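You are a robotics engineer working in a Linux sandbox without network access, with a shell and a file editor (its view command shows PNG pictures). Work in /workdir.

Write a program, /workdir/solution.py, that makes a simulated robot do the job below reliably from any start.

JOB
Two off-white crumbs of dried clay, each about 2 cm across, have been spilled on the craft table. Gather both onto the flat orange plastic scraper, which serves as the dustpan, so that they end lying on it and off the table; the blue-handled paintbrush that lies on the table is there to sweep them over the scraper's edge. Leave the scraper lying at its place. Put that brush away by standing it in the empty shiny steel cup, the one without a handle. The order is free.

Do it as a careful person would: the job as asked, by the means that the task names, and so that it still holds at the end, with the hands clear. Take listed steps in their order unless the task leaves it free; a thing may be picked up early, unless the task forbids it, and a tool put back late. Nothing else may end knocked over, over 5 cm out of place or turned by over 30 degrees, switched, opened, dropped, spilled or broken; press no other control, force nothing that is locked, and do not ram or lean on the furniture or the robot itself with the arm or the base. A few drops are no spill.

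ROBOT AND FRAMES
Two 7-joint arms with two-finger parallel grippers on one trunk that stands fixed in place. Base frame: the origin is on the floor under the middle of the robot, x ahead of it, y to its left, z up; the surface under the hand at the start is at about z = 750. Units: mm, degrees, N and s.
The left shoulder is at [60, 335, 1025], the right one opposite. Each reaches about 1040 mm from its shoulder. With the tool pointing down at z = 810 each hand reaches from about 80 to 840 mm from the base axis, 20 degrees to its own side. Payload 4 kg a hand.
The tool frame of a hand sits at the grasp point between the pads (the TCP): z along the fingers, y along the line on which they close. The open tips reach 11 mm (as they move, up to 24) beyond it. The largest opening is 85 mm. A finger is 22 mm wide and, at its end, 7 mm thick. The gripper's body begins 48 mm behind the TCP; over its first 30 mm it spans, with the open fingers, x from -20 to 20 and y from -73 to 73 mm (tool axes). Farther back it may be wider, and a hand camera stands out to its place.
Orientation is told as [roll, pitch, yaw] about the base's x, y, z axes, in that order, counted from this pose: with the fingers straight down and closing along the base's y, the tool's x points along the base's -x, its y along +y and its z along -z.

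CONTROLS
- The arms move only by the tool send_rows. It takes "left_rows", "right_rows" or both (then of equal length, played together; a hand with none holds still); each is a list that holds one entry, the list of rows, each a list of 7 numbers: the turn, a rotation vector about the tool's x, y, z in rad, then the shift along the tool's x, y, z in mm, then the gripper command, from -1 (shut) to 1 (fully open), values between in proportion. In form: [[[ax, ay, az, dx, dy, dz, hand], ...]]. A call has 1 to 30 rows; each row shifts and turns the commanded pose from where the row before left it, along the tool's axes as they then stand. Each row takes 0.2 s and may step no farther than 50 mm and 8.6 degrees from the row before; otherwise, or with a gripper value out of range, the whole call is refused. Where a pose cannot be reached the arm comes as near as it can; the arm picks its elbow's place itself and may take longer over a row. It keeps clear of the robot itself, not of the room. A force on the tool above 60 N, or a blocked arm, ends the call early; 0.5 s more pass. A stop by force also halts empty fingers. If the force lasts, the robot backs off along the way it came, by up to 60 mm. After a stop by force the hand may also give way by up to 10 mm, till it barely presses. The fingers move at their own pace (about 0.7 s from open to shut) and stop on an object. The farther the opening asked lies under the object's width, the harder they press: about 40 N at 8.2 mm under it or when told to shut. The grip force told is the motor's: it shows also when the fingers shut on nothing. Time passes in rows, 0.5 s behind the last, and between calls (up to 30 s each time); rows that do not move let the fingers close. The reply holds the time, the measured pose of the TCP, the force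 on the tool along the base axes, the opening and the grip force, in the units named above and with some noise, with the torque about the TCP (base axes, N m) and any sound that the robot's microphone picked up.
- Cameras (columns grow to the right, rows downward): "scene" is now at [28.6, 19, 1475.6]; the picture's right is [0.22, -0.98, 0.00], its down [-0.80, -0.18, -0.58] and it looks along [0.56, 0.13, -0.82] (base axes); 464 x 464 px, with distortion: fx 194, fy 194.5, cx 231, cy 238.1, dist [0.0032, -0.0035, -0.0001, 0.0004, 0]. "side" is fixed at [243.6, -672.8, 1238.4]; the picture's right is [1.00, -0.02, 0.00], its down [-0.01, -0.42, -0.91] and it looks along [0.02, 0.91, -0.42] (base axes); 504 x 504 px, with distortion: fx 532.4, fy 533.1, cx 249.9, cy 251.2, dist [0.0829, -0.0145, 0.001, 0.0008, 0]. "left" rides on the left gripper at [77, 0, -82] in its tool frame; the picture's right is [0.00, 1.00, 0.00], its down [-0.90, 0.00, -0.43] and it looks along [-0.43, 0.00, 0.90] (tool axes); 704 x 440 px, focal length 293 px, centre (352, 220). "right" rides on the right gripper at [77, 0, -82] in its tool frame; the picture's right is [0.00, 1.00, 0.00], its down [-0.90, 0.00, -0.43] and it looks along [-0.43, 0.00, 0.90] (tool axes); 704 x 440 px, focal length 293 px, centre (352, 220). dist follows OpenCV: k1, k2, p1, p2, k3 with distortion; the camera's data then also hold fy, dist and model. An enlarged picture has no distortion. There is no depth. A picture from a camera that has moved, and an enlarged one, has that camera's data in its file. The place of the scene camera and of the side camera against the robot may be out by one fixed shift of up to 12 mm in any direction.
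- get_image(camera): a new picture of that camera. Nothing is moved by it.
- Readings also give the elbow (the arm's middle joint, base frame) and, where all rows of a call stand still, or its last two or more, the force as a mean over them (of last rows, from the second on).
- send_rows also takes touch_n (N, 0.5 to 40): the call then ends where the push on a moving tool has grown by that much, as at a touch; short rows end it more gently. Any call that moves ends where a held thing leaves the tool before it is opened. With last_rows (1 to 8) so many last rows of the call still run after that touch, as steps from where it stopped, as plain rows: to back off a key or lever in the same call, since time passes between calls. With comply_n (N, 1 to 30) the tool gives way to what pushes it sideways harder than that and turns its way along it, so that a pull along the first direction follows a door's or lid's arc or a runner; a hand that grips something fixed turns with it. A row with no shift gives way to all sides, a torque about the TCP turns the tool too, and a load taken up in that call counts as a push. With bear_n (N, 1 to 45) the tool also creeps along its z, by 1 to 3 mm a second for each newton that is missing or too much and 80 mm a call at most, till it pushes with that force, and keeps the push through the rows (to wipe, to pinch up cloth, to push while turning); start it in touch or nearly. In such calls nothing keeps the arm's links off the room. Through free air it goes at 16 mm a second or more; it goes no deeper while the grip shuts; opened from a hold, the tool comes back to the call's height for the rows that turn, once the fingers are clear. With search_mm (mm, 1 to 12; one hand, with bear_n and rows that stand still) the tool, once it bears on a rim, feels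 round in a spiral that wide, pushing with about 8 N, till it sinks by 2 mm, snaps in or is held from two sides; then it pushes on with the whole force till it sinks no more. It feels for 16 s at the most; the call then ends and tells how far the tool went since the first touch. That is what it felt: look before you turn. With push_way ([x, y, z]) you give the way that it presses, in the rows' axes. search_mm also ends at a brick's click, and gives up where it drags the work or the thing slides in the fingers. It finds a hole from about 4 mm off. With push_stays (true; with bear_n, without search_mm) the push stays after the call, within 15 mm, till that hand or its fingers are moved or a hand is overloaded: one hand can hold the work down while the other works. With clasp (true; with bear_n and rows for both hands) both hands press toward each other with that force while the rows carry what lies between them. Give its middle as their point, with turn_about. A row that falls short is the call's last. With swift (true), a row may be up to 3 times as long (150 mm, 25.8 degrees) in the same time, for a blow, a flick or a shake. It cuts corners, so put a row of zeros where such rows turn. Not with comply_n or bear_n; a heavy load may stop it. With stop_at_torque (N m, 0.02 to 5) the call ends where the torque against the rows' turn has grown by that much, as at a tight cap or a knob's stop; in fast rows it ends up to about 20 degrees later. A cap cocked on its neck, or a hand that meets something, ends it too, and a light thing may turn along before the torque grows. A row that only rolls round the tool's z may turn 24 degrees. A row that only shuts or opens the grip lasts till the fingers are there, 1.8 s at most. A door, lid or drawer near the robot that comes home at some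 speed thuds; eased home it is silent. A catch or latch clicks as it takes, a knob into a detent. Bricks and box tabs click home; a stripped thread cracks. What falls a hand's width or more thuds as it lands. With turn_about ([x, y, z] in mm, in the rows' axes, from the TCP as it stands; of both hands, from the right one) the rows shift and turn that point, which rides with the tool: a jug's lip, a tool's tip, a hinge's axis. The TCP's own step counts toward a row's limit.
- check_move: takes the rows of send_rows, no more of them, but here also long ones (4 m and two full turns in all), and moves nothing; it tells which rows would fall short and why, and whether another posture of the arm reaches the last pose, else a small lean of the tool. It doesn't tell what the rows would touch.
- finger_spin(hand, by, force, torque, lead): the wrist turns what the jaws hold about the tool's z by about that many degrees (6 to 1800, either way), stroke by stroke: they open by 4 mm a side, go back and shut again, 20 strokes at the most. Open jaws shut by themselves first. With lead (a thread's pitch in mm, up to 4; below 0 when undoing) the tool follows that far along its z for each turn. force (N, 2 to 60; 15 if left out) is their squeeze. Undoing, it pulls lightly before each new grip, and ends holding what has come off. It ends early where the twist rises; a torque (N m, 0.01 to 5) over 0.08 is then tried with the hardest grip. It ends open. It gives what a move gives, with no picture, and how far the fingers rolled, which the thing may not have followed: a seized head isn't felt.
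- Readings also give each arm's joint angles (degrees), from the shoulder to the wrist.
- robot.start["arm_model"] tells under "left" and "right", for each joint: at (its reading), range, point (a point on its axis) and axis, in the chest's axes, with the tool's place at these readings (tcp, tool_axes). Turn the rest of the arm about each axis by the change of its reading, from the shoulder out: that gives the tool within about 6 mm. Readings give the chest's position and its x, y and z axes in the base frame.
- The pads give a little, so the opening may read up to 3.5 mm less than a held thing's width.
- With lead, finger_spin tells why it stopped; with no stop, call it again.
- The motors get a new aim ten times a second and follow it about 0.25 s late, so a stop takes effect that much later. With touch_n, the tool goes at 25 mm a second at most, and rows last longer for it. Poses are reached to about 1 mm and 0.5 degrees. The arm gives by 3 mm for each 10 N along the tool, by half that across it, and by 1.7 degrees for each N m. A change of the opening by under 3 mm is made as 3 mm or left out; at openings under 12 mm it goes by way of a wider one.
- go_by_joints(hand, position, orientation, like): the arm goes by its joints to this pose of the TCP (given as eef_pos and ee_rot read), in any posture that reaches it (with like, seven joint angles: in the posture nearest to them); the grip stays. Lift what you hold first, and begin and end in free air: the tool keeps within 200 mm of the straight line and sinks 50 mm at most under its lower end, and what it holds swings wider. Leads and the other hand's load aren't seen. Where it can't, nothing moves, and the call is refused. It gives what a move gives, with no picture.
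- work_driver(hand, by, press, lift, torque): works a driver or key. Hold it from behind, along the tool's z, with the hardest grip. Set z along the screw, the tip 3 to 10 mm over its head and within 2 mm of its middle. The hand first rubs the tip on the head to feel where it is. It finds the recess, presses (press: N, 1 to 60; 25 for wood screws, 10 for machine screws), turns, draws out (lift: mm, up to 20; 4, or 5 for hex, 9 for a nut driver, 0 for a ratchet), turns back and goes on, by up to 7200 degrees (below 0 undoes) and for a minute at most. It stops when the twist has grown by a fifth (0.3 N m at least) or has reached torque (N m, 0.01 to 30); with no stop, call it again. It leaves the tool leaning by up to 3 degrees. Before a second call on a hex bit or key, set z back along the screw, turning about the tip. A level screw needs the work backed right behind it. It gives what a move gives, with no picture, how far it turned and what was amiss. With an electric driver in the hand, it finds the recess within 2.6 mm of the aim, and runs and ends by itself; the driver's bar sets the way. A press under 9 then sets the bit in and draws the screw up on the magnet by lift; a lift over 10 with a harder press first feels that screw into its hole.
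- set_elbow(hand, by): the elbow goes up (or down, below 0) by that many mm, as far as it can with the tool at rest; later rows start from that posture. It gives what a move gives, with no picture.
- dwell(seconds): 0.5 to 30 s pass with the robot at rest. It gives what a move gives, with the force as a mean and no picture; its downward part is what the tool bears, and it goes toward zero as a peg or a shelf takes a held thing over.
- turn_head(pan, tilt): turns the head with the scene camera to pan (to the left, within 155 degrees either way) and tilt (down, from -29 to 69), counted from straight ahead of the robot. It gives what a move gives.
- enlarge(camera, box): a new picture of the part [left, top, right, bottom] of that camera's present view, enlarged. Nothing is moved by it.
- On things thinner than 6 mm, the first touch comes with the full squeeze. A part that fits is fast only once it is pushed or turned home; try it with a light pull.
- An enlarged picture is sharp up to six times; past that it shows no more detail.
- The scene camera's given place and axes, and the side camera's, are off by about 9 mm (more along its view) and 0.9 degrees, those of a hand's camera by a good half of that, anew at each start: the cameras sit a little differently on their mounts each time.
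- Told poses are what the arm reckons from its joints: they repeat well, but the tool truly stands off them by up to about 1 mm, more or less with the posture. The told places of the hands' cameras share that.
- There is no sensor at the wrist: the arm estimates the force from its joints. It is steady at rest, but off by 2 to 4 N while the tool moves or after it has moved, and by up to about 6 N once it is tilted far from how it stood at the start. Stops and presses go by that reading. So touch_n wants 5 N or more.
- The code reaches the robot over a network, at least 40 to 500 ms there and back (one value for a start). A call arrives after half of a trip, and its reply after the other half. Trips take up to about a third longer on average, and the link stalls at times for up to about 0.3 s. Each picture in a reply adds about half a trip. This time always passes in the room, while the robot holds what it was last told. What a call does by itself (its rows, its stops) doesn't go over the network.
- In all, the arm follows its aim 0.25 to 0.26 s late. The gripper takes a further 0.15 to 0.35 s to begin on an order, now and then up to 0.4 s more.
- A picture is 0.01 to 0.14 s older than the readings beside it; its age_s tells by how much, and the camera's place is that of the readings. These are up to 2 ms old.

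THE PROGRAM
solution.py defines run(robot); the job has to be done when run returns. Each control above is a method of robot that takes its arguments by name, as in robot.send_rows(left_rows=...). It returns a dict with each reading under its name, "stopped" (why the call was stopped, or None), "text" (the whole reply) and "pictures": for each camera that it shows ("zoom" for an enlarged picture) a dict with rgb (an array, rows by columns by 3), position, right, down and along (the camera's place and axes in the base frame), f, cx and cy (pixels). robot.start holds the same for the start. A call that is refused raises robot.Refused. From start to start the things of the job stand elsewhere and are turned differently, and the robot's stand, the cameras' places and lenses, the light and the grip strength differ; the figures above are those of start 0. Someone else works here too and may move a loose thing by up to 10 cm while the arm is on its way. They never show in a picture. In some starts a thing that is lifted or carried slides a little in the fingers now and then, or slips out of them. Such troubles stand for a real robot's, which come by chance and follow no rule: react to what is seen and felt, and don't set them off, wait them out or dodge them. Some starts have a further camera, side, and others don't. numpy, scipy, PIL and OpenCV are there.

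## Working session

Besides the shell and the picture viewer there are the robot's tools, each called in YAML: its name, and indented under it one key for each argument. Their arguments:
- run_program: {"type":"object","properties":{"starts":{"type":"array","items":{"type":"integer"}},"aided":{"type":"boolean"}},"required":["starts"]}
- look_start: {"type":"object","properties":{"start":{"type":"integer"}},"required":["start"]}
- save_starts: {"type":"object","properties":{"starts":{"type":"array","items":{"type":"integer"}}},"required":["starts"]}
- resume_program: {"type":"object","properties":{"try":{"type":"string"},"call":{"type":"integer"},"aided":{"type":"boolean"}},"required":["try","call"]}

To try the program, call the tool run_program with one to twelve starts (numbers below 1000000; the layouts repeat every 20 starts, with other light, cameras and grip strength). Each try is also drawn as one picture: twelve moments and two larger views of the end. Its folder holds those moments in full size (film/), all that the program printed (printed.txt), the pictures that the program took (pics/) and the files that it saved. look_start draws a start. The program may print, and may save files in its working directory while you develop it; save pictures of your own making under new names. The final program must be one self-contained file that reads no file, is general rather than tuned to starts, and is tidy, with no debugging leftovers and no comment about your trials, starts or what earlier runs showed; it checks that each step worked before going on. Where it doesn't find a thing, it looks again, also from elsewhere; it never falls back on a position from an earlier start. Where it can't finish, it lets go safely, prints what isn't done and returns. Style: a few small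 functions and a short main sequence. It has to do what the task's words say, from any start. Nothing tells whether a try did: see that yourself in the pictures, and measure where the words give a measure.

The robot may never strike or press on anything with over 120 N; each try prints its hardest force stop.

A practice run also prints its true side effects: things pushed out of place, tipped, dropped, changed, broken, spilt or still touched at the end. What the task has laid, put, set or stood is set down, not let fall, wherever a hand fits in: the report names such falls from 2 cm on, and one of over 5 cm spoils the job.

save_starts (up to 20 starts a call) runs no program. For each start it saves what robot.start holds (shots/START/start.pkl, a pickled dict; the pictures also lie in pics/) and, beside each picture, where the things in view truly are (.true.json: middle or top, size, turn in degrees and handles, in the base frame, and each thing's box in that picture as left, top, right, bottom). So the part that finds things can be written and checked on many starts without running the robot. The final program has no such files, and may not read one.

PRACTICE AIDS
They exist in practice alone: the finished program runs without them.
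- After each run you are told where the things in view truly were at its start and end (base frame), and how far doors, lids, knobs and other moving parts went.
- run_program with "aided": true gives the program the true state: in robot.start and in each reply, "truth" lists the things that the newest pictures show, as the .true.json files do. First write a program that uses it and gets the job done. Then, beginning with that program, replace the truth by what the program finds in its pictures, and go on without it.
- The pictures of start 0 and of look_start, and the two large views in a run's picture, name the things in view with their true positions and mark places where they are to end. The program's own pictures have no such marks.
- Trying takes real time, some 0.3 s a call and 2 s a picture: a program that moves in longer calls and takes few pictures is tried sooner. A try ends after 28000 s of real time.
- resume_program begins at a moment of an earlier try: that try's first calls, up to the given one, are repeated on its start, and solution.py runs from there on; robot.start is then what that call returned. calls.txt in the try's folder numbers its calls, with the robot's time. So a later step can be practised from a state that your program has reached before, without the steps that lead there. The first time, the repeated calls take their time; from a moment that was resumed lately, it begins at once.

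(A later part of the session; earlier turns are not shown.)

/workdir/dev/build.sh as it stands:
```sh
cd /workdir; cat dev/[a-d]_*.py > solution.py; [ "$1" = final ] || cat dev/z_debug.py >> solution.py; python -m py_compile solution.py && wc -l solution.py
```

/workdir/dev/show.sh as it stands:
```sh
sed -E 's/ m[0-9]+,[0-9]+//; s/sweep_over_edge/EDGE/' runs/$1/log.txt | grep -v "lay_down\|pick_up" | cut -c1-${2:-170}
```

```bash
cd /workdir && cp solution.py dev/debug_043.py && sh dev/build.sh final && wc -l solution.py && sed -n 1,520p solution.py
```

```text
1560 solution.py
1560 solution.py
"""Sweep two clay crumbs onto the scraper with the paintbrush, then stand the brush in the cup.

One hand sweeps with the side of the brush's head and looks through its own camera before and after
every stroke. The other hand pins the scraper while a crumb goes over its edge.
Lengths are in mm and angles in degrees; points are in the base frame unless said otherwise.
"""
from collections import namedtuple
from functools import partial
from itertools import cycle, islice, product

import cv2
import numpy as np
from scipy.ndimage import grey_closing
from scipy.optimize import least_squares
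from scipy.sparse.csgraph import dijkstra
from scipy.spatial.transform import Rotation

TABLE = 750.0
UP = np.array([0.0, 0.0, 1.0])

# The things of the job.
CUP_TOP, CUP_RADIUS = TABLE + 90, 41.0
BRUSH_LENGTH, HEAD_LENGTH, BRISTLE_LENGTH, BRUSH_RADIUS = 175.0, 40.0, 15.0, 4.0
CRUMB_TOP, CRUMB_RADIUS = TABLE + 15, 10.0
CLUTTER_TOP = TABLE + 125
# The scraper's half width at each depth behind its edge.
SCRAPER = np.array([(0, 23.7), (4, 23.7), (13.5, 19.1), (26.5, 8.8), (40.5, 7.2), (74, 9.4),
                    (92.5, 7.6), (97, 0)])

# The robot. Balls are (x, y, z, radius) in tool axes; posts are (x, y, radius, top).
TOOL_DOWN = np.diag([-1.0, 1.0, -1.0])
UPPER_ARM, FOREARM, WRIST_BACK, ARM_RADIUS = 420.0, 314.0, 309.5, 70.0
SHORTEST_SPAN, LONGEST_SPAN = 262.0, 708.0    # from the shoulder to the wrist
HAND_BALLS = np.array([(0, 0, 11, 13), (0, 16, -10, 15), (0, -16, -10, 15), (0, 34, -32, 18),
                       (0, -34, -32, 18), (0, 48, -52, 20), (0, -48, -52, 20), (0, 0, -80, 42),
                       (0, 0, -130, 46), (0, 0, -185, 48), (0, 0, -245, 50), (0, 0, -305, 58),
                       (80, 0, -97, 26), (-50, 0, -100, 28), (70, 0, -165, 34)], float)
ROBOT_POSTS = [(60, 335, 82, 1500), (60, -335, 82, 1500), (0, 0, 55, 1500)]
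# Points of an open fingertip on the inner and on the upper edge that a hand's camera shows.
FINGER_EDGES = np.array([(4.3, 42.6, 11.0), (9.3, 46.0, 10.0)])


class Trouble(Exception):
    """A step did not work out."""


class OutOfReach(Trouble):
    """A move was not made, since the arm cannot make it."""


# ---------------------------------------------------------------- geometry

def wrap(degrees):
    return (degrees + 180.0) % 360.0 - 180.0


def bearing(vector):
    return np.degrees(np.arctan2(vector[..., 1], vector[..., 0]))


def way(degrees):
    angle = np.radians(degrees)
    return np.stack([np.cos(angle), np.sin(angle), np.zeros_like(angle)], axis=-1)


def at_height(points, z):
    return points + np.multiply.outer(z - points[..., 2], UP)


def gap(a, b):
    return np.linalg.norm(a[..., :2] - b[..., :2], axis=-1)


def off_line(points, start, end):
    """Distance, seen from above, from points to the line between start and end."""
    line, offset = (end - start)[..., :2], (points - start)[..., :2]
    part = np.clip((offset * line).sum(-1) / np.maximum((line * line).sum(-1), 1e-6), 0, 1)
    return np.linalg.norm(offset - part[..., None] * line, axis=-1)


def angle_between(a, b):
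    return np.degrees(np.arctan2(np.linalg.norm(np.cross(a, b), axis=-1), (a * b).sum(-1)))


def plane(xs, ys, z):
    return np.stack(np.broadcast_arrays(xs[:, None], ys[None, :], z), axis=-1)


def combinations(*choices):
    return [column.ravel() for column in np.meshgrid(*choices, indexing="ij")]


def turn(axis, degrees):
    return Rotation.from_rotvec(np.radians(degrees)[..., None] * axis).as_matrix()


def attitude(heading, tilt=0.0):
    """Tool axes with the camera's side toward heading and the fingers tilted that way."""
    return turn(UP, heading + 180.0) @ turn((0, 1, 0), tilt) @ TOOL_DOWN


def placed(position, axes, points):
    """Base-frame places of points given in tool axes, for one pose or many."""
    return position[..., None, :] + points[:, :3] @ np.swapaxes(axes, -1, -2)


def apart(first, second):
    """The least gap between two sets of balls."""
    offsets = first[..., :, None, :3] - second[..., None, :, :3]
    gaps = np.linalg.norm(offsets, axis=-1) - first[..., :, None, 3] - second[..., None, :, 3]
    return gaps.min(axis=(-1, -2))


def fingertip(axes):
    """The point of the shut fingertips that meets a table first (tool axes)."""
    return np.array([10.0, 6.5, 0.0]) * np.tanh(-9 * axes[..., 2, :]) + 24.0 * UP


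class Pose:
    """A place on the table with a heading; depth runs along the heading, side to its left."""

    def __init__(self, point, heading):
        self.point, self.heading = at_height(point, TABLE), float(heading)

    def at(self, depth, side=0.0, height=0.0):
        return (self.point + np.multiply.outer(depth, way(self.heading))
                + np.multiply.outer(side, way(self.heading + 90)) + height * UP)

    def shifted(self, shift):
        return Pose(self.point + shift, self.heading)

    def local(self, points):
        offset = points - self.point
        return offset @ way(self.heading), offset @ way(self.heading + 90)


def scraper_margin(scraper, points):
    """How far points lie inside the scraper's outline; below zero outside it."""
    depth, side = scraper.local(points)
    slant = np.where((depth > 4) & (depth < 27), 0.82, 1.0)
    inward = slant * (np.interp(depth, *SCRAPER.T) - np.abs(side))
    ends = np.minimum(depth, SCRAPER[-1, 0] - depth)
    return np.where((inward < 0) & (ends < 0), -np.hypot(inward, ends), np.minimum(inward, ends))


# ---------------------------------------------------------------- seeing

def sample(image, pixels):
    """An image's values at a table of pixels."""
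    parts = np.array_split(pixels.astype(np.float32), 1 + len(pixels) // 30000)
    return np.concatenate([cv2.remap(image, part, None, cv2.INTER_LINEAR, borderMode=cv2.BORDER_REPLICATE)
                           for part in parts])


class View:
    """A picture with its camera's place, corrected by what is known of the camera's mount."""

    def __init__(self, picture, mount):
        self.image = np.log(picture["rgb"].astype(np.float32) + 10)
        self.axes = np.stack([picture[k] for k in ("right", "down", "along")], axis=1)
        self.position = picture["position"] + self.axes @ mount[:3]
        self.axes = self.axes @ turn(UP, mount[3])
        self.focal = picture["f"]
        self.centre = np.array([picture["cx"], picture["cy"]]) - 0.5

    def pixel(self, points):
        local = (points - self.position) @ self.axes
        return self.centre + self.focal * local[..., :2] / np.maximum(local[..., 2:], 1.0)

    def point(self, pixels, z):
        slope = (np.asarray(pixels, float) - self.centre) / self.focal
        ray = slope @ self.axes[:, :2].T + self.axes[:, 2]
        return self.position + ray * (z - self.position[2]) / ray[..., 2:]

    def sees(self, points, margin=4):
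        pixels = self.pixel(points)
        return ((pixels > margin) & (pixels < np.array(self.image.shape[1::-1]) - margin)).all(-1)

    def colours(self, points):
        """Log colours at an array of points."""
        return sample(self.image, self.pixel(points).reshape(-1, points.shape[-2], 2)).reshape(points.shape)

    def from_above(self, z, cell=1.0):
        """A grid of points at one height round the picture's middle, and its colours."""
        middle, half = self.point(self.centre, z), 0.95 * (self.position[2] - z)
        grid = plane(*(np.arange(v - half, v + half, cell) for v in middle[:2]), z)
        return grid, cv2.GaussianBlur(self.colours(grid), (0, 0), 0.8)


def peaks(grid, strength, least, size):
    """(strength, middle) of the strongest places in a map."""
    found = []
    while strength.max() > least and len(found) < 6:
        peak = np.unravel_index(strength.argmax(), strength.shape)
        distance = gap(grid, grid[peak])
        near = distance < size / 2.5
        weight = np.maximum(strength[near] - 0.8 * strength[peak], 0)
        found.append((float(strength[peak]), weight @ grid[near] / weight.sum()))
        strength[distance < size] = 0
    return found


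RADII, SPOKES = np.arange(0.5, 14, dtype=np.float32), way(np.arange(0, 360, 11.25))[:, :2]


def circles(view, points, radii):
    """Pixels of circles round each point, square to the line of sight."""
    rays = points - view.position
    first = np.cross(rays, view.axes[:, 0])
    middles = view.pixel(points)[:, None]
    spans = np.stack([view.pixel(points + axis / np.linalg.norm(axis, axis=1, keepdims=True))
                      for axis in (first, np.cross(rays, first))], axis=1) - middles
    offsets = np.multiply.outer(radii, SPOKES).reshape(-1, 2)
    return np.float32(offsets) @ np.float32(spans) + np.float32(middles)


def roundness(shades):
    """How much of a crisp round outline shows in shades on circles, from 0 to 1."""
    outward = np.abs(shades[:, 7:] - shades[:, 5:-2]) / 2
    arcs = 4 * np.pi * RADII[:, None] / len(SPOKES)
    onward = np.abs(np.roll(shades, 1, 2) - np.roll(shades, -1, 2)) / arcs
    edge = np.maximum(outward - 2 * onward[:, 6:-1], 0)
    edge = np.max([edge[:, :-2], edge[:, 1:-1], edge[:, 2:]], axis=0)
    return (edge / (edge + 0.01)).mean(axis=2).max(axis=1)


def dome_likeness(shades):
    """How well shades on circles fall off like those of a dome, against what is left over."""
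    radii = RADII[:shades.shape[1], None] * np.ones(len(SPOKES))
    weights = np.sqrt(radii / radii.sum()).ravel()
    shapes = np.stack([radii ** 0, radii * SPOKES[:, 0], radii * SPOKES[:, 1], -radii ** 2.5])
    basis = np.linalg.qr((shapes.reshape(4, -1) * weights).T)[0]
    values = shades.reshape(len(shades), -1) * weights
    parts = values @ basis
    rest = (values ** 2).sum(axis=1) - (parts ** 2).sum(axis=1)
    return parts[:, 3] * np.sign(basis[0, 3]) / np.sqrt(np.abs(rest) + 0.012 ** 2)


def see_crumbs(view, allowed, least):
    """Crumbs are pale, round and domed, with the light table or the scraper round them."""
    distance = view.position[2] - TABLE
    middle, offsets = view.point(view.centre, TABLE), np.arange(-230, 230, max(distance / 160, 1.4))
    grid = plane(middle[0] + offsets, middle[1] + offsets, TABLE + 7)
    chosen = view.sees(grid, 12) & allowed(grid)
    if not chosen.any():
        return []
    inside, outside = (sample(view.image, circles(view, grid[chosen], radius)) for radius in (2.5, 14.0))
    red, _, blue = inside.mean(axis=1).T
    ground = np.percentile(outside[..., 0], 30, axis=1)
    light = np.minimum(red, ground) - np.percentile(view.image[..., 0], 80)
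    shade = cv2.GaussianBlur(view.image[..., 1:].mean(axis=2), (0, 0), max(0.45 * view.focal / distance, 0.5))
    shades = sample(shade, circles(view, grid[chosen], RADII)).reshape(-1, len(RADII), len(SPOKES))
    dome = np.max([dome_likeness(shades[:, :size]) for size in (7, 8, 10)], axis=0)
    strength = np.zeros(chosen.shape)
    strength[chosen] = (roundness(shades) + np.clip(dome, 0, 3) / 10) * ((light > -0.8) & (red - blue < 0.5))
    return peaks(grid, strength, least, 15)


def see_cups(view):
    """The steel cup is dark just inside its rim, nearly all the way round."""
    cell = 1.5
    grid, colours = view.from_above(CUP_TOP, cell)
    outside, inside = (np.stack([np.roll(colours[..., 0], np.rint(spoke * radius / cell).astype(int), (0, 1))
                                 for spoke in SPOKES[::2]])
                       for radius in (CUP_RADIUS + 3.5, CUP_RADIUS - 4.5))
    darker = cv2.GaussianBlur(np.sort(outside - inside, axis=0)[:8].mean(axis=0), (0, 0), 1.0)
    return peaks(grid, darker * view.sees(grid, 30), 0.05, CUP_RADIUS)


def see_brushes(view):
    """A lying brush: (strength, pose at the handle's end, heading toward the bristles)."""
    grid, colours = view.from_above(TABLE + BRUSH_RADIUS)
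    blueness = colours[..., 2] - colours[..., 0]
    blue = (blueness - cv2.blur(blueness, (41, 41)) > 0.3) & (blueness > 0) & view.sees(grid)
    _, labels, stats, _ = cv2.connectedComponentsWithStats(
        cv2.dilate(blue.astype(np.uint8), np.ones((5, 5))))
    found = []
    for label in 1 + np.flatnonzero(stats[1:, cv2.CC_STAT_AREA] > 600):
        patch = (labels == label) & blue
        points = grid[patch & (blueness > 0.35 * np.percentile(blueness[patch], 75))]
        if len(points) < 300:
            continue
        line = Pose(points.mean(axis=0), bearing(np.linalg.eigh(np.cov(points[:, :2].T))[1][:, 1]))
        along, across = line.local(points)
        if abs(np.ptp(along) - (BRUSH_LENGTH - HEAD_LENGTH)) > 16 or across.std() > 3.5:
            continue
        ends = [Pose(line.at(along.max()), line.heading), Pose(line.at(along.min()), line.heading + 180)]
        heads = [streak(view, end) for end in ends]
        end = ends[int(np.argmax(heads))]
        found.append((abs(heads[0] - heads[1]), Pose(end.at(HEAD_LENGTH - BRUSH_LENGTH), end.heading)))
    return found


def streak(view, line):
    """How much a line of the brush head's length stands out from the table beside it."""
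    left, middle, right = view.colours(np.stack(
        [line.at(np.arange(4, HEAD_LENGTH - 3), side, BRUSH_RADIUS) for side in (8, 0, -8)]))
    return float(np.minimum(np.abs(middle - left), np.abs(middle - right)).max(axis=1).mean())


def see_scrapers(view):
    """The scraper: (strength, pose at the middle of its edge, heading toward the handle)."""
    cell = 2.0
    grid, colours = view.from_above(TABLE + 2, cell)
    disc = cv2.getStructuringElement(cv2.MORPH_ELLIPSE, (17, 17))
    orange = cv2.morphologyEx(colours[..., 0] - colours[..., 1], cv2.MORPH_TOPHAT, disc)
    orange = np.clip(orange / 0.1, 0, 1) * view.sees(grid)
    patch = plane(*[np.arange(-30, 31) * cell] * 2, TABLE)
    guesses = []
    for heading in range(0, 360, 8):
        margin = scraper_margin(Pose(-48 * way(heading), heading), patch)
        inside, around = margin > 0, (margin < -2) & (margin > -10)
        match = cv2.filter2D(orange, -1, inside / inside.sum() - around / around.sum())
        peak = np.unravel_index(match.argmax(), match.shape)
        guesses.append((match[peak], Pose(grid[peak] - 48 * way(heading), heading)))
    strength, guess = max(guesses, key=lambda entry: entry[0])
    return [fit_scraper(view, guess)] if strength > 0.4 else []


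def fit_scraper(view, guess):
    """Lays the scraper's outline on the picture's edges: (share of it that shows, pose)."""
    depths, across = np.arange(4.0, 96, 3), np.arange(-21.0, 22, 2)
    widths = np.interp(depths, *SCRAPER.T)
    outline = np.concatenate([depths + 1j * widths, depths - 1j * widths, 2 + 1j * across]) - 40
    normals = np.concatenate([1j + 0 * depths, -1j + 0 * depths, -1 + 0 * across])
    pairs = np.stack([outline - 1.3 * normals, outline + 1.3 * normals])
    best = np.array([*guess.at(40)[:2], guess.heading])
    offsets = np.mgrid[-4:5, -4:5, -4:5].reshape(3, -1).T
    for step in (1.5, 1.0, 0.3):
        poses = best + step * offsets
        spots = (pairs * np.exp(1j * np.radians(poses[:, 2, None, None]))
                 + (poses[:, 0] + 1j * poses[:, 1])[:, None, None])
        colours = view.colours(np.stack([spots.real, spots.imag, TABLE + 2 + 0 * spots.real], -1))
        contrast = (colours[:, 0] - colours[:, 1]) @ np.float32([1.0, -0.7, -0.3])
        scores = (contrast / (np.abs(contrast) + 0.15)).mean(axis=1)
        best = poses[scores.argmax()]
    shown = float(np.mean(contrast[scores.argmax()] > 0.03))
    return shown, Pose(Pose(best, best[2]).at(-40), best[2])


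def steepest_drop(profile):
    drop = np.maximum(-np.diff(profile), 0) ** 2 + 1e-9
    near = np.flatnonzero(np.abs(np.arange(len(drop)) - drop.argmax()) <= 3)
    return 0.5 + np.average(near, weights=drop[near])


def camera_mount(pictures, position, axes):
    """The hand camera's shift and roll, from where the open fingertips stand in its pictures."""
    light = np.max([p["rgb"].mean(axis=2) for p in pictures], axis=0)
    middle, seen = light.shape[1] // 2, []
    for side in (-1, 1):
        half = light[200:, middle + 30 * side::side]
        top = steepest_drop(half[:135, :160].min(axis=1))
        inner = steepest_drop(half[int(top) + 5:int(top) + 15, :160].mean(axis=0))
        seen += [middle + side * (30 + inner), 200 + top]
    points = position + np.concatenate([FINGER_EDGES * (1, -1, 1), FINGER_EDGES]) @ axes.T

    def misfit(mount):
        return View(pictures[-1], mount).pixel(points)[[0, 1, 2, 3], [0, 1, 0, 1]] - seen

    mount = least_squares(misfit, np.zeros(4)).x
    return mount if np.abs(mount).max() < 20 and abs(mount[3]) < 3 else np.zeros(4)


def strongest(sightings):
    return max(sightings, key=lambda sighting: sighting[0])[1] if sightings else None


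def pooled(sightings, radius):
    """Joins sightings of the same thing; gives (summed strength, middle), the strongest first."""
    things = []
    while sightings:
        groups = [[s for s in sightings if gap(s[1], point) < radius] for _, point in sightings]
        group = max(groups, key=lambda members: sum(s[0] for s in members))
        strengths = [s[0] for s in group]
        things.append((sum(strengths), np.average([s[1] for s in group], axis=0, weights=strengths)))
        sightings = [s for s in sightings if not any(s is member for member in group)]
    return things


def behind_cup(view, cup, points):
    """Whether the cup covers points on the table in this view."""
    part = min((CUP_TOP - TABLE) / (view.position[2] - TABLE), 1.0)
    return off_line(cup, points, points + part * (view.position - points)) < CUP_RADIUS + 4


class Table:
    """The clear part of the table: from its front edge to the other things that stand on it."""
    CELL = 2.0
    XS, YS = np.arange(140.0, 720, CELL), np.arange(-640.0, 640, CELL)

    def __init__(self, views, cup, brush, scraper):
        grid = plane(self.XS, self.YS, TABLE)
        known = ((off_line(grid, brush.point, brush.at(BRUSH_LENGTH)) < 16)
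                 | (scraper_margin(scraper, grid) > -10) | (gap(grid, cup) < CUP_RADIUS + 14))
        nearest = np.argmin([np.abs(self.YS - view.position[1]) for view in views], axis=0)
        edges = np.zeros(known.shape, bool)
        for index, view in enumerate(views):
            colours = cv2.blur(view.colours(grid), (3, 1))
            step = np.abs(np.roll(colours, 1, 0) - np.roll(colours, -1, 0)).max(axis=2)
            hidden = cv2.dilate(behind_cup(view, cup, grid).astype(np.uint8), np.ones((7, 7))) > 0
            edges |= (step > 0.12) & (nearest == index) & view.sees(grid) & ~known & ~hidden
        middle = views[0].position[0]
        share = edges[:, np.abs(self.YS) < 450].mean(axis=1) * (self.XS < middle)
        self.front = float(self.XS[np.flatnonzero(share >= 0.6 * share.max())[-1]] - 2)
        far = np.where(edges & (grid[..., 0] > middle), grid[..., 0], self.XS[-1]).min(axis=0)
        clear = grid[..., 0] < grey_closing(far, 17) + 2
        clear[:, [0, -1]] = False
        self.distances = cv2.distanceTransform(clear.astype(np.uint8), cv2.DIST_L2, 5) * self.CELL

    def room(self, points):
        """Distance from points to the other things on the table."""
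        cells = np.rint((points[..., :2] - (self.XS[0], self.YS[0])) / self.CELL).astype(int)
        cells = np.clip(cells, 0, np.array(self.distances.shape) - 1)
        return self.distances[cells[..., 0], cells[..., 1]]


def brush_marks(view, position, axes):
    """Where the bristles and the handle of a held brush end, counted from its tip's due place."""
    lines = GRIP.point(np.arange(BRUSH_LENGTH)) + np.arange(-3.0, 3.5, 0.75)[:, None, None] * (0, 1, 0)
    red, green, blue = cv2.blur(view.colours(position + lines @ axes.T), (3, 2)).T
    fading = np.convolve(np.median((red - green)[:36, 2:-2], axis=1), [-1] * 4 + [1] * 4, "valid")
    handle = (blue - green)[110:].max(axis=1)
    shows = np.flatnonzero(handle > max(0.3 * handle[:30].max(), 0.12))
    return np.array([4 + fading.argmax(), 111 + shows.max(initial=0)])


def brush_in_cup(view, cup):
    """Whether the blue handle shows in the cup's mouth, seen from above."""
    grid, colours = view.from_above(CUP_TOP)
    blue = (colours[..., 2] - colours[..., 0] > 0.3) & (gap(grid, cup) < CUP_RADIUS + 10)
    return blue.sum() > 40


# ---------------------------------------------------------------- planning

SLOPE = 7.0         # of the brush while it sweeps
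CONTACT = 21.0      # how far behind its tip the brush meets a crumb
TIP_CONTACT = 9.0   # the same where there is no room for that
SWEEP_HEIGHT = 7.5  # of the brush's axis there
TOUCH = 12.0        # from the brush's axis to the middle of a crumb that it pushes
LEAD = 8.0          # how far behind a crumb the brush is lowered
HOVER = 26.0        # how far it is raised between strokes
STROKE = 125.0      # the longest stroke
AT_EDGE = -9.5      # depth of a crumb that lies against the scraper's edge
# From there the brush rises as it goes on, which rolls the crumb over the edge: (way, height).
RAMP_START, RAMP_END = (4.0, -1.0), (28.0, 1.0)
LANDING = 17.0      # depth at which it comes to rest
NECK = 41.0         # depth at which the first crumb is out of the second one's way
PIN_DEPTH = 83.0    # where the other hand presses on the scraper
SAFE_MARGIN = 4.5   # a crumb's middle lies at least so far inside the scraper's outline
LEAN = 20.0         # of the brush in the cup
FAN = np.arange(-90.0, 91, 30)  # the ways in which a hand may lean, about a wanted one
SWAP_COST = 500.0   # of passing the brush to the other hand, in mm of sweeping
ROOMY, TIGHT = 320.0, 800.0     # costs up to which a sweep over the edge is easy, and still possible

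# A hold is the side to which the brush points, the hand's roll about it, and the place of contact.
Stroke = namedtuple("Stroke", "arm crumb goal hold")
Entry = namedtuple("Entry", "cost stroke pinner position axes")
Slide = namedtuple("Slide", "cost arm position axes shift")


class Grip:
    """How the brush lies between the fingers: how far its tip stands out, and at what angle."""

    def __init__(self, reach, angle):
        axes = attitude(0.0, angle)
        self.reach, self.angle = reach, angle
        self.pinch = fingertip(axes) + (BRUSH_RADIUS - 1) * axes[2]
        points = self.point(np.array([3.0, 11, 20, 30, 42, 85, 102, 120, 137, 154, 171]))
        self.balls = np.vstack([HAND_BALLS, np.insert(points, 3, BRUSH_RADIUS, axis=1)])

    def point(self, back):
        """Points on the brush's axis, so far behind its tip (tool axes)."""
        return self.pinch + np.multiply.outer(self.reach - back, way(self.angle)[[0, 2, 1]])

    def pose(self, points, back, heading, slope=0.0, roll=0.0):
        """The tool pose that brings a point of the brush to points, its tip sloping down that way."""
        level = attitude(heading, self.angle - slope)
        axes = turn(level @ (self.point(0) - self.point(1)), roll) @ level
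        return points - (axes @ self.point(back)[..., None])[..., 0], axes

    def lying(self, tips, heading):
        """The tool pose for a brush that lies on the table."""
        return self.pose(at_height(tips, TABLE + BRUSH_RADIUS), 0.0, heading)


GRIP = Grip(63.0, 0.0)


def hovering(position, axes):
    """A tool position drawn back along the fingers, from which the brush hides no crumb beside it."""
    return position - HOVER * axes[..., 2]


def squeeze(clearance, wanted=8.0):
    """The cost of passing so close to something; endless where it would be touched."""
    return np.where(clearance < 0, np.inf, 3 * np.maximum(wanted - clearance, 0) ** 2)


def hold_cost(hold):
    return 2.0 * np.abs(hold[1]) + 25.0 * (CONTACT - hold[2])


def lag(hold):
    """How far the brush gives way backward in a rolled hand as a crumb tips up under it."""
    return 15.0 * np.tan(np.radians(np.abs(hold[1])))


def post_gap(post, starts, ends, radii):
    """The least gap between an upright post and balls on straight ways."""
    x, y, radius, top = post
    beside = off_line(np.array([x, y, 0.0]), starts, ends) - radius
    return (np.maximum(beside, np.minimum(starts, ends)[..., 2] - top) - radii).min(axis=-1)


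class Scene:
    """What is known of the table and of the things on it."""

    def __init__(self, table, cup, scraper, brush, crumbs):
```

```bash
cd /workdir && ls runs/043_start442; for s in 442 457; do sh dev/show.sh 043_start$s 160 | head -70; done
```

```text
calls.txt
film
film.png
log.txt
looks.pkl
pics
printed.txt
scene.pkl
solution.py
 40 #13 survey True (-257,297) (-254,230)
 70 #27 free_brush c25 l [-42.3  -7.7]  (-257,297) (-254,230)
103 #52 sweep l 310,91>315,62 s1 r0  (-258,295) (-231,210)
112 #60 sweep l 313,61>338,-36 s1 r0  (-258,295) (-148,152)
122 #68 sweep l 337,-36>338,-144 s1 r0  (-258,295) (-77,71)
131 #76 sweep l 335,-144>329,-234 s1 r0  (-246,305) (-21,1)
159 #94 EDGE c94 l 327,-233>355,-259 s1 r-18  (-255,299) (18,7)
194 #118 sweep l 362,-256>375,-276 s-1 r0  (-253,297) (17,8)
201 #126 sweep l 365,-252>377,-274 s-1 r0  (-256,295) (41,-3)
216 #134 sweep l 350,143>338,36 s1 r0  (-193,210) (41,-3)
225 #142 sweep l 340,37>338,-72 s1 r0  (-121,129) (41,-3)
233 #150 sweep l 341,-70>338,-144 s1 r0  (-75,73) (41,-3)
242 #158 sweep l 339,-143>330,-232 s1 r0  (-19,6) (41,-5)
254 #166 sweep l 332,-231>307,-188 s1 r0  (-63,25) (41,-4)
259 #169 sweep l 375,-278>378,-275 s-1 r-30  (-60,27) (40,-3)
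269 #177 sweep l 316,-187>326,-232 s1 r0  (-25,-2) (41,-4)
282 #185 sweep l 323,-233>310,-185 s1 r0  (-64,29) (41,-4)
292 #193 sweep l 375,-278>382,-279 s-1 r30  (-63,31) (47,-2)
304 #201 sweep l 319,-183>329,-233 s1 r0  (-21,2) (50,-2)
332 #219 EDGE c94 l 328,-233>356,-259 s1 r-18  (-11,2) (46,-0)
390 #258 EDGE c94 l 338,-241>357,-261 s1 r-18  (-10,2) (46,-0)
449 #297 EDGE c94 l 338,-242>358,-261 s1 r-18  (16,-2) (46,-0)
453 #300 look_for [0, 1]  (16,-3) (49,-1)
505 #335 stand_brush l True 
514 #339 end; elbow off 124
 36 #13 survey True (-43,14) (-161,-185)
 69 #36 sweep r 412,-21>432,-38 s1 r0  (-21,3) (-159,-183)
 95 #54 EDGE c210 r 431,-37>469,-44 s1 r-35  (17,-3) (-165,-181)
127 #83 sweep r 472,-48>496,-47 s-1 r0  (42,1) (-163,-180)
141 #92 sweep r 273,-206>324,-144 s1 r30  (42,1) (-118,-116)
152 #100 sweep r 324,-147>360,-108 s-1 r0  (42,1) (-89,-75)
163 #108 sweep r 358,-109>431,-41 s1 r0  (45,1) (-26,-2)
190 #126 EDGE c335 r 428,-42>471,-45 s1 r-35  (50,2) (10,2)
192 #129 look_for [0, 1]  (43,0) (15,1)
245 #168 stand_brush r True 
251 #172 end; elbow off 295
```

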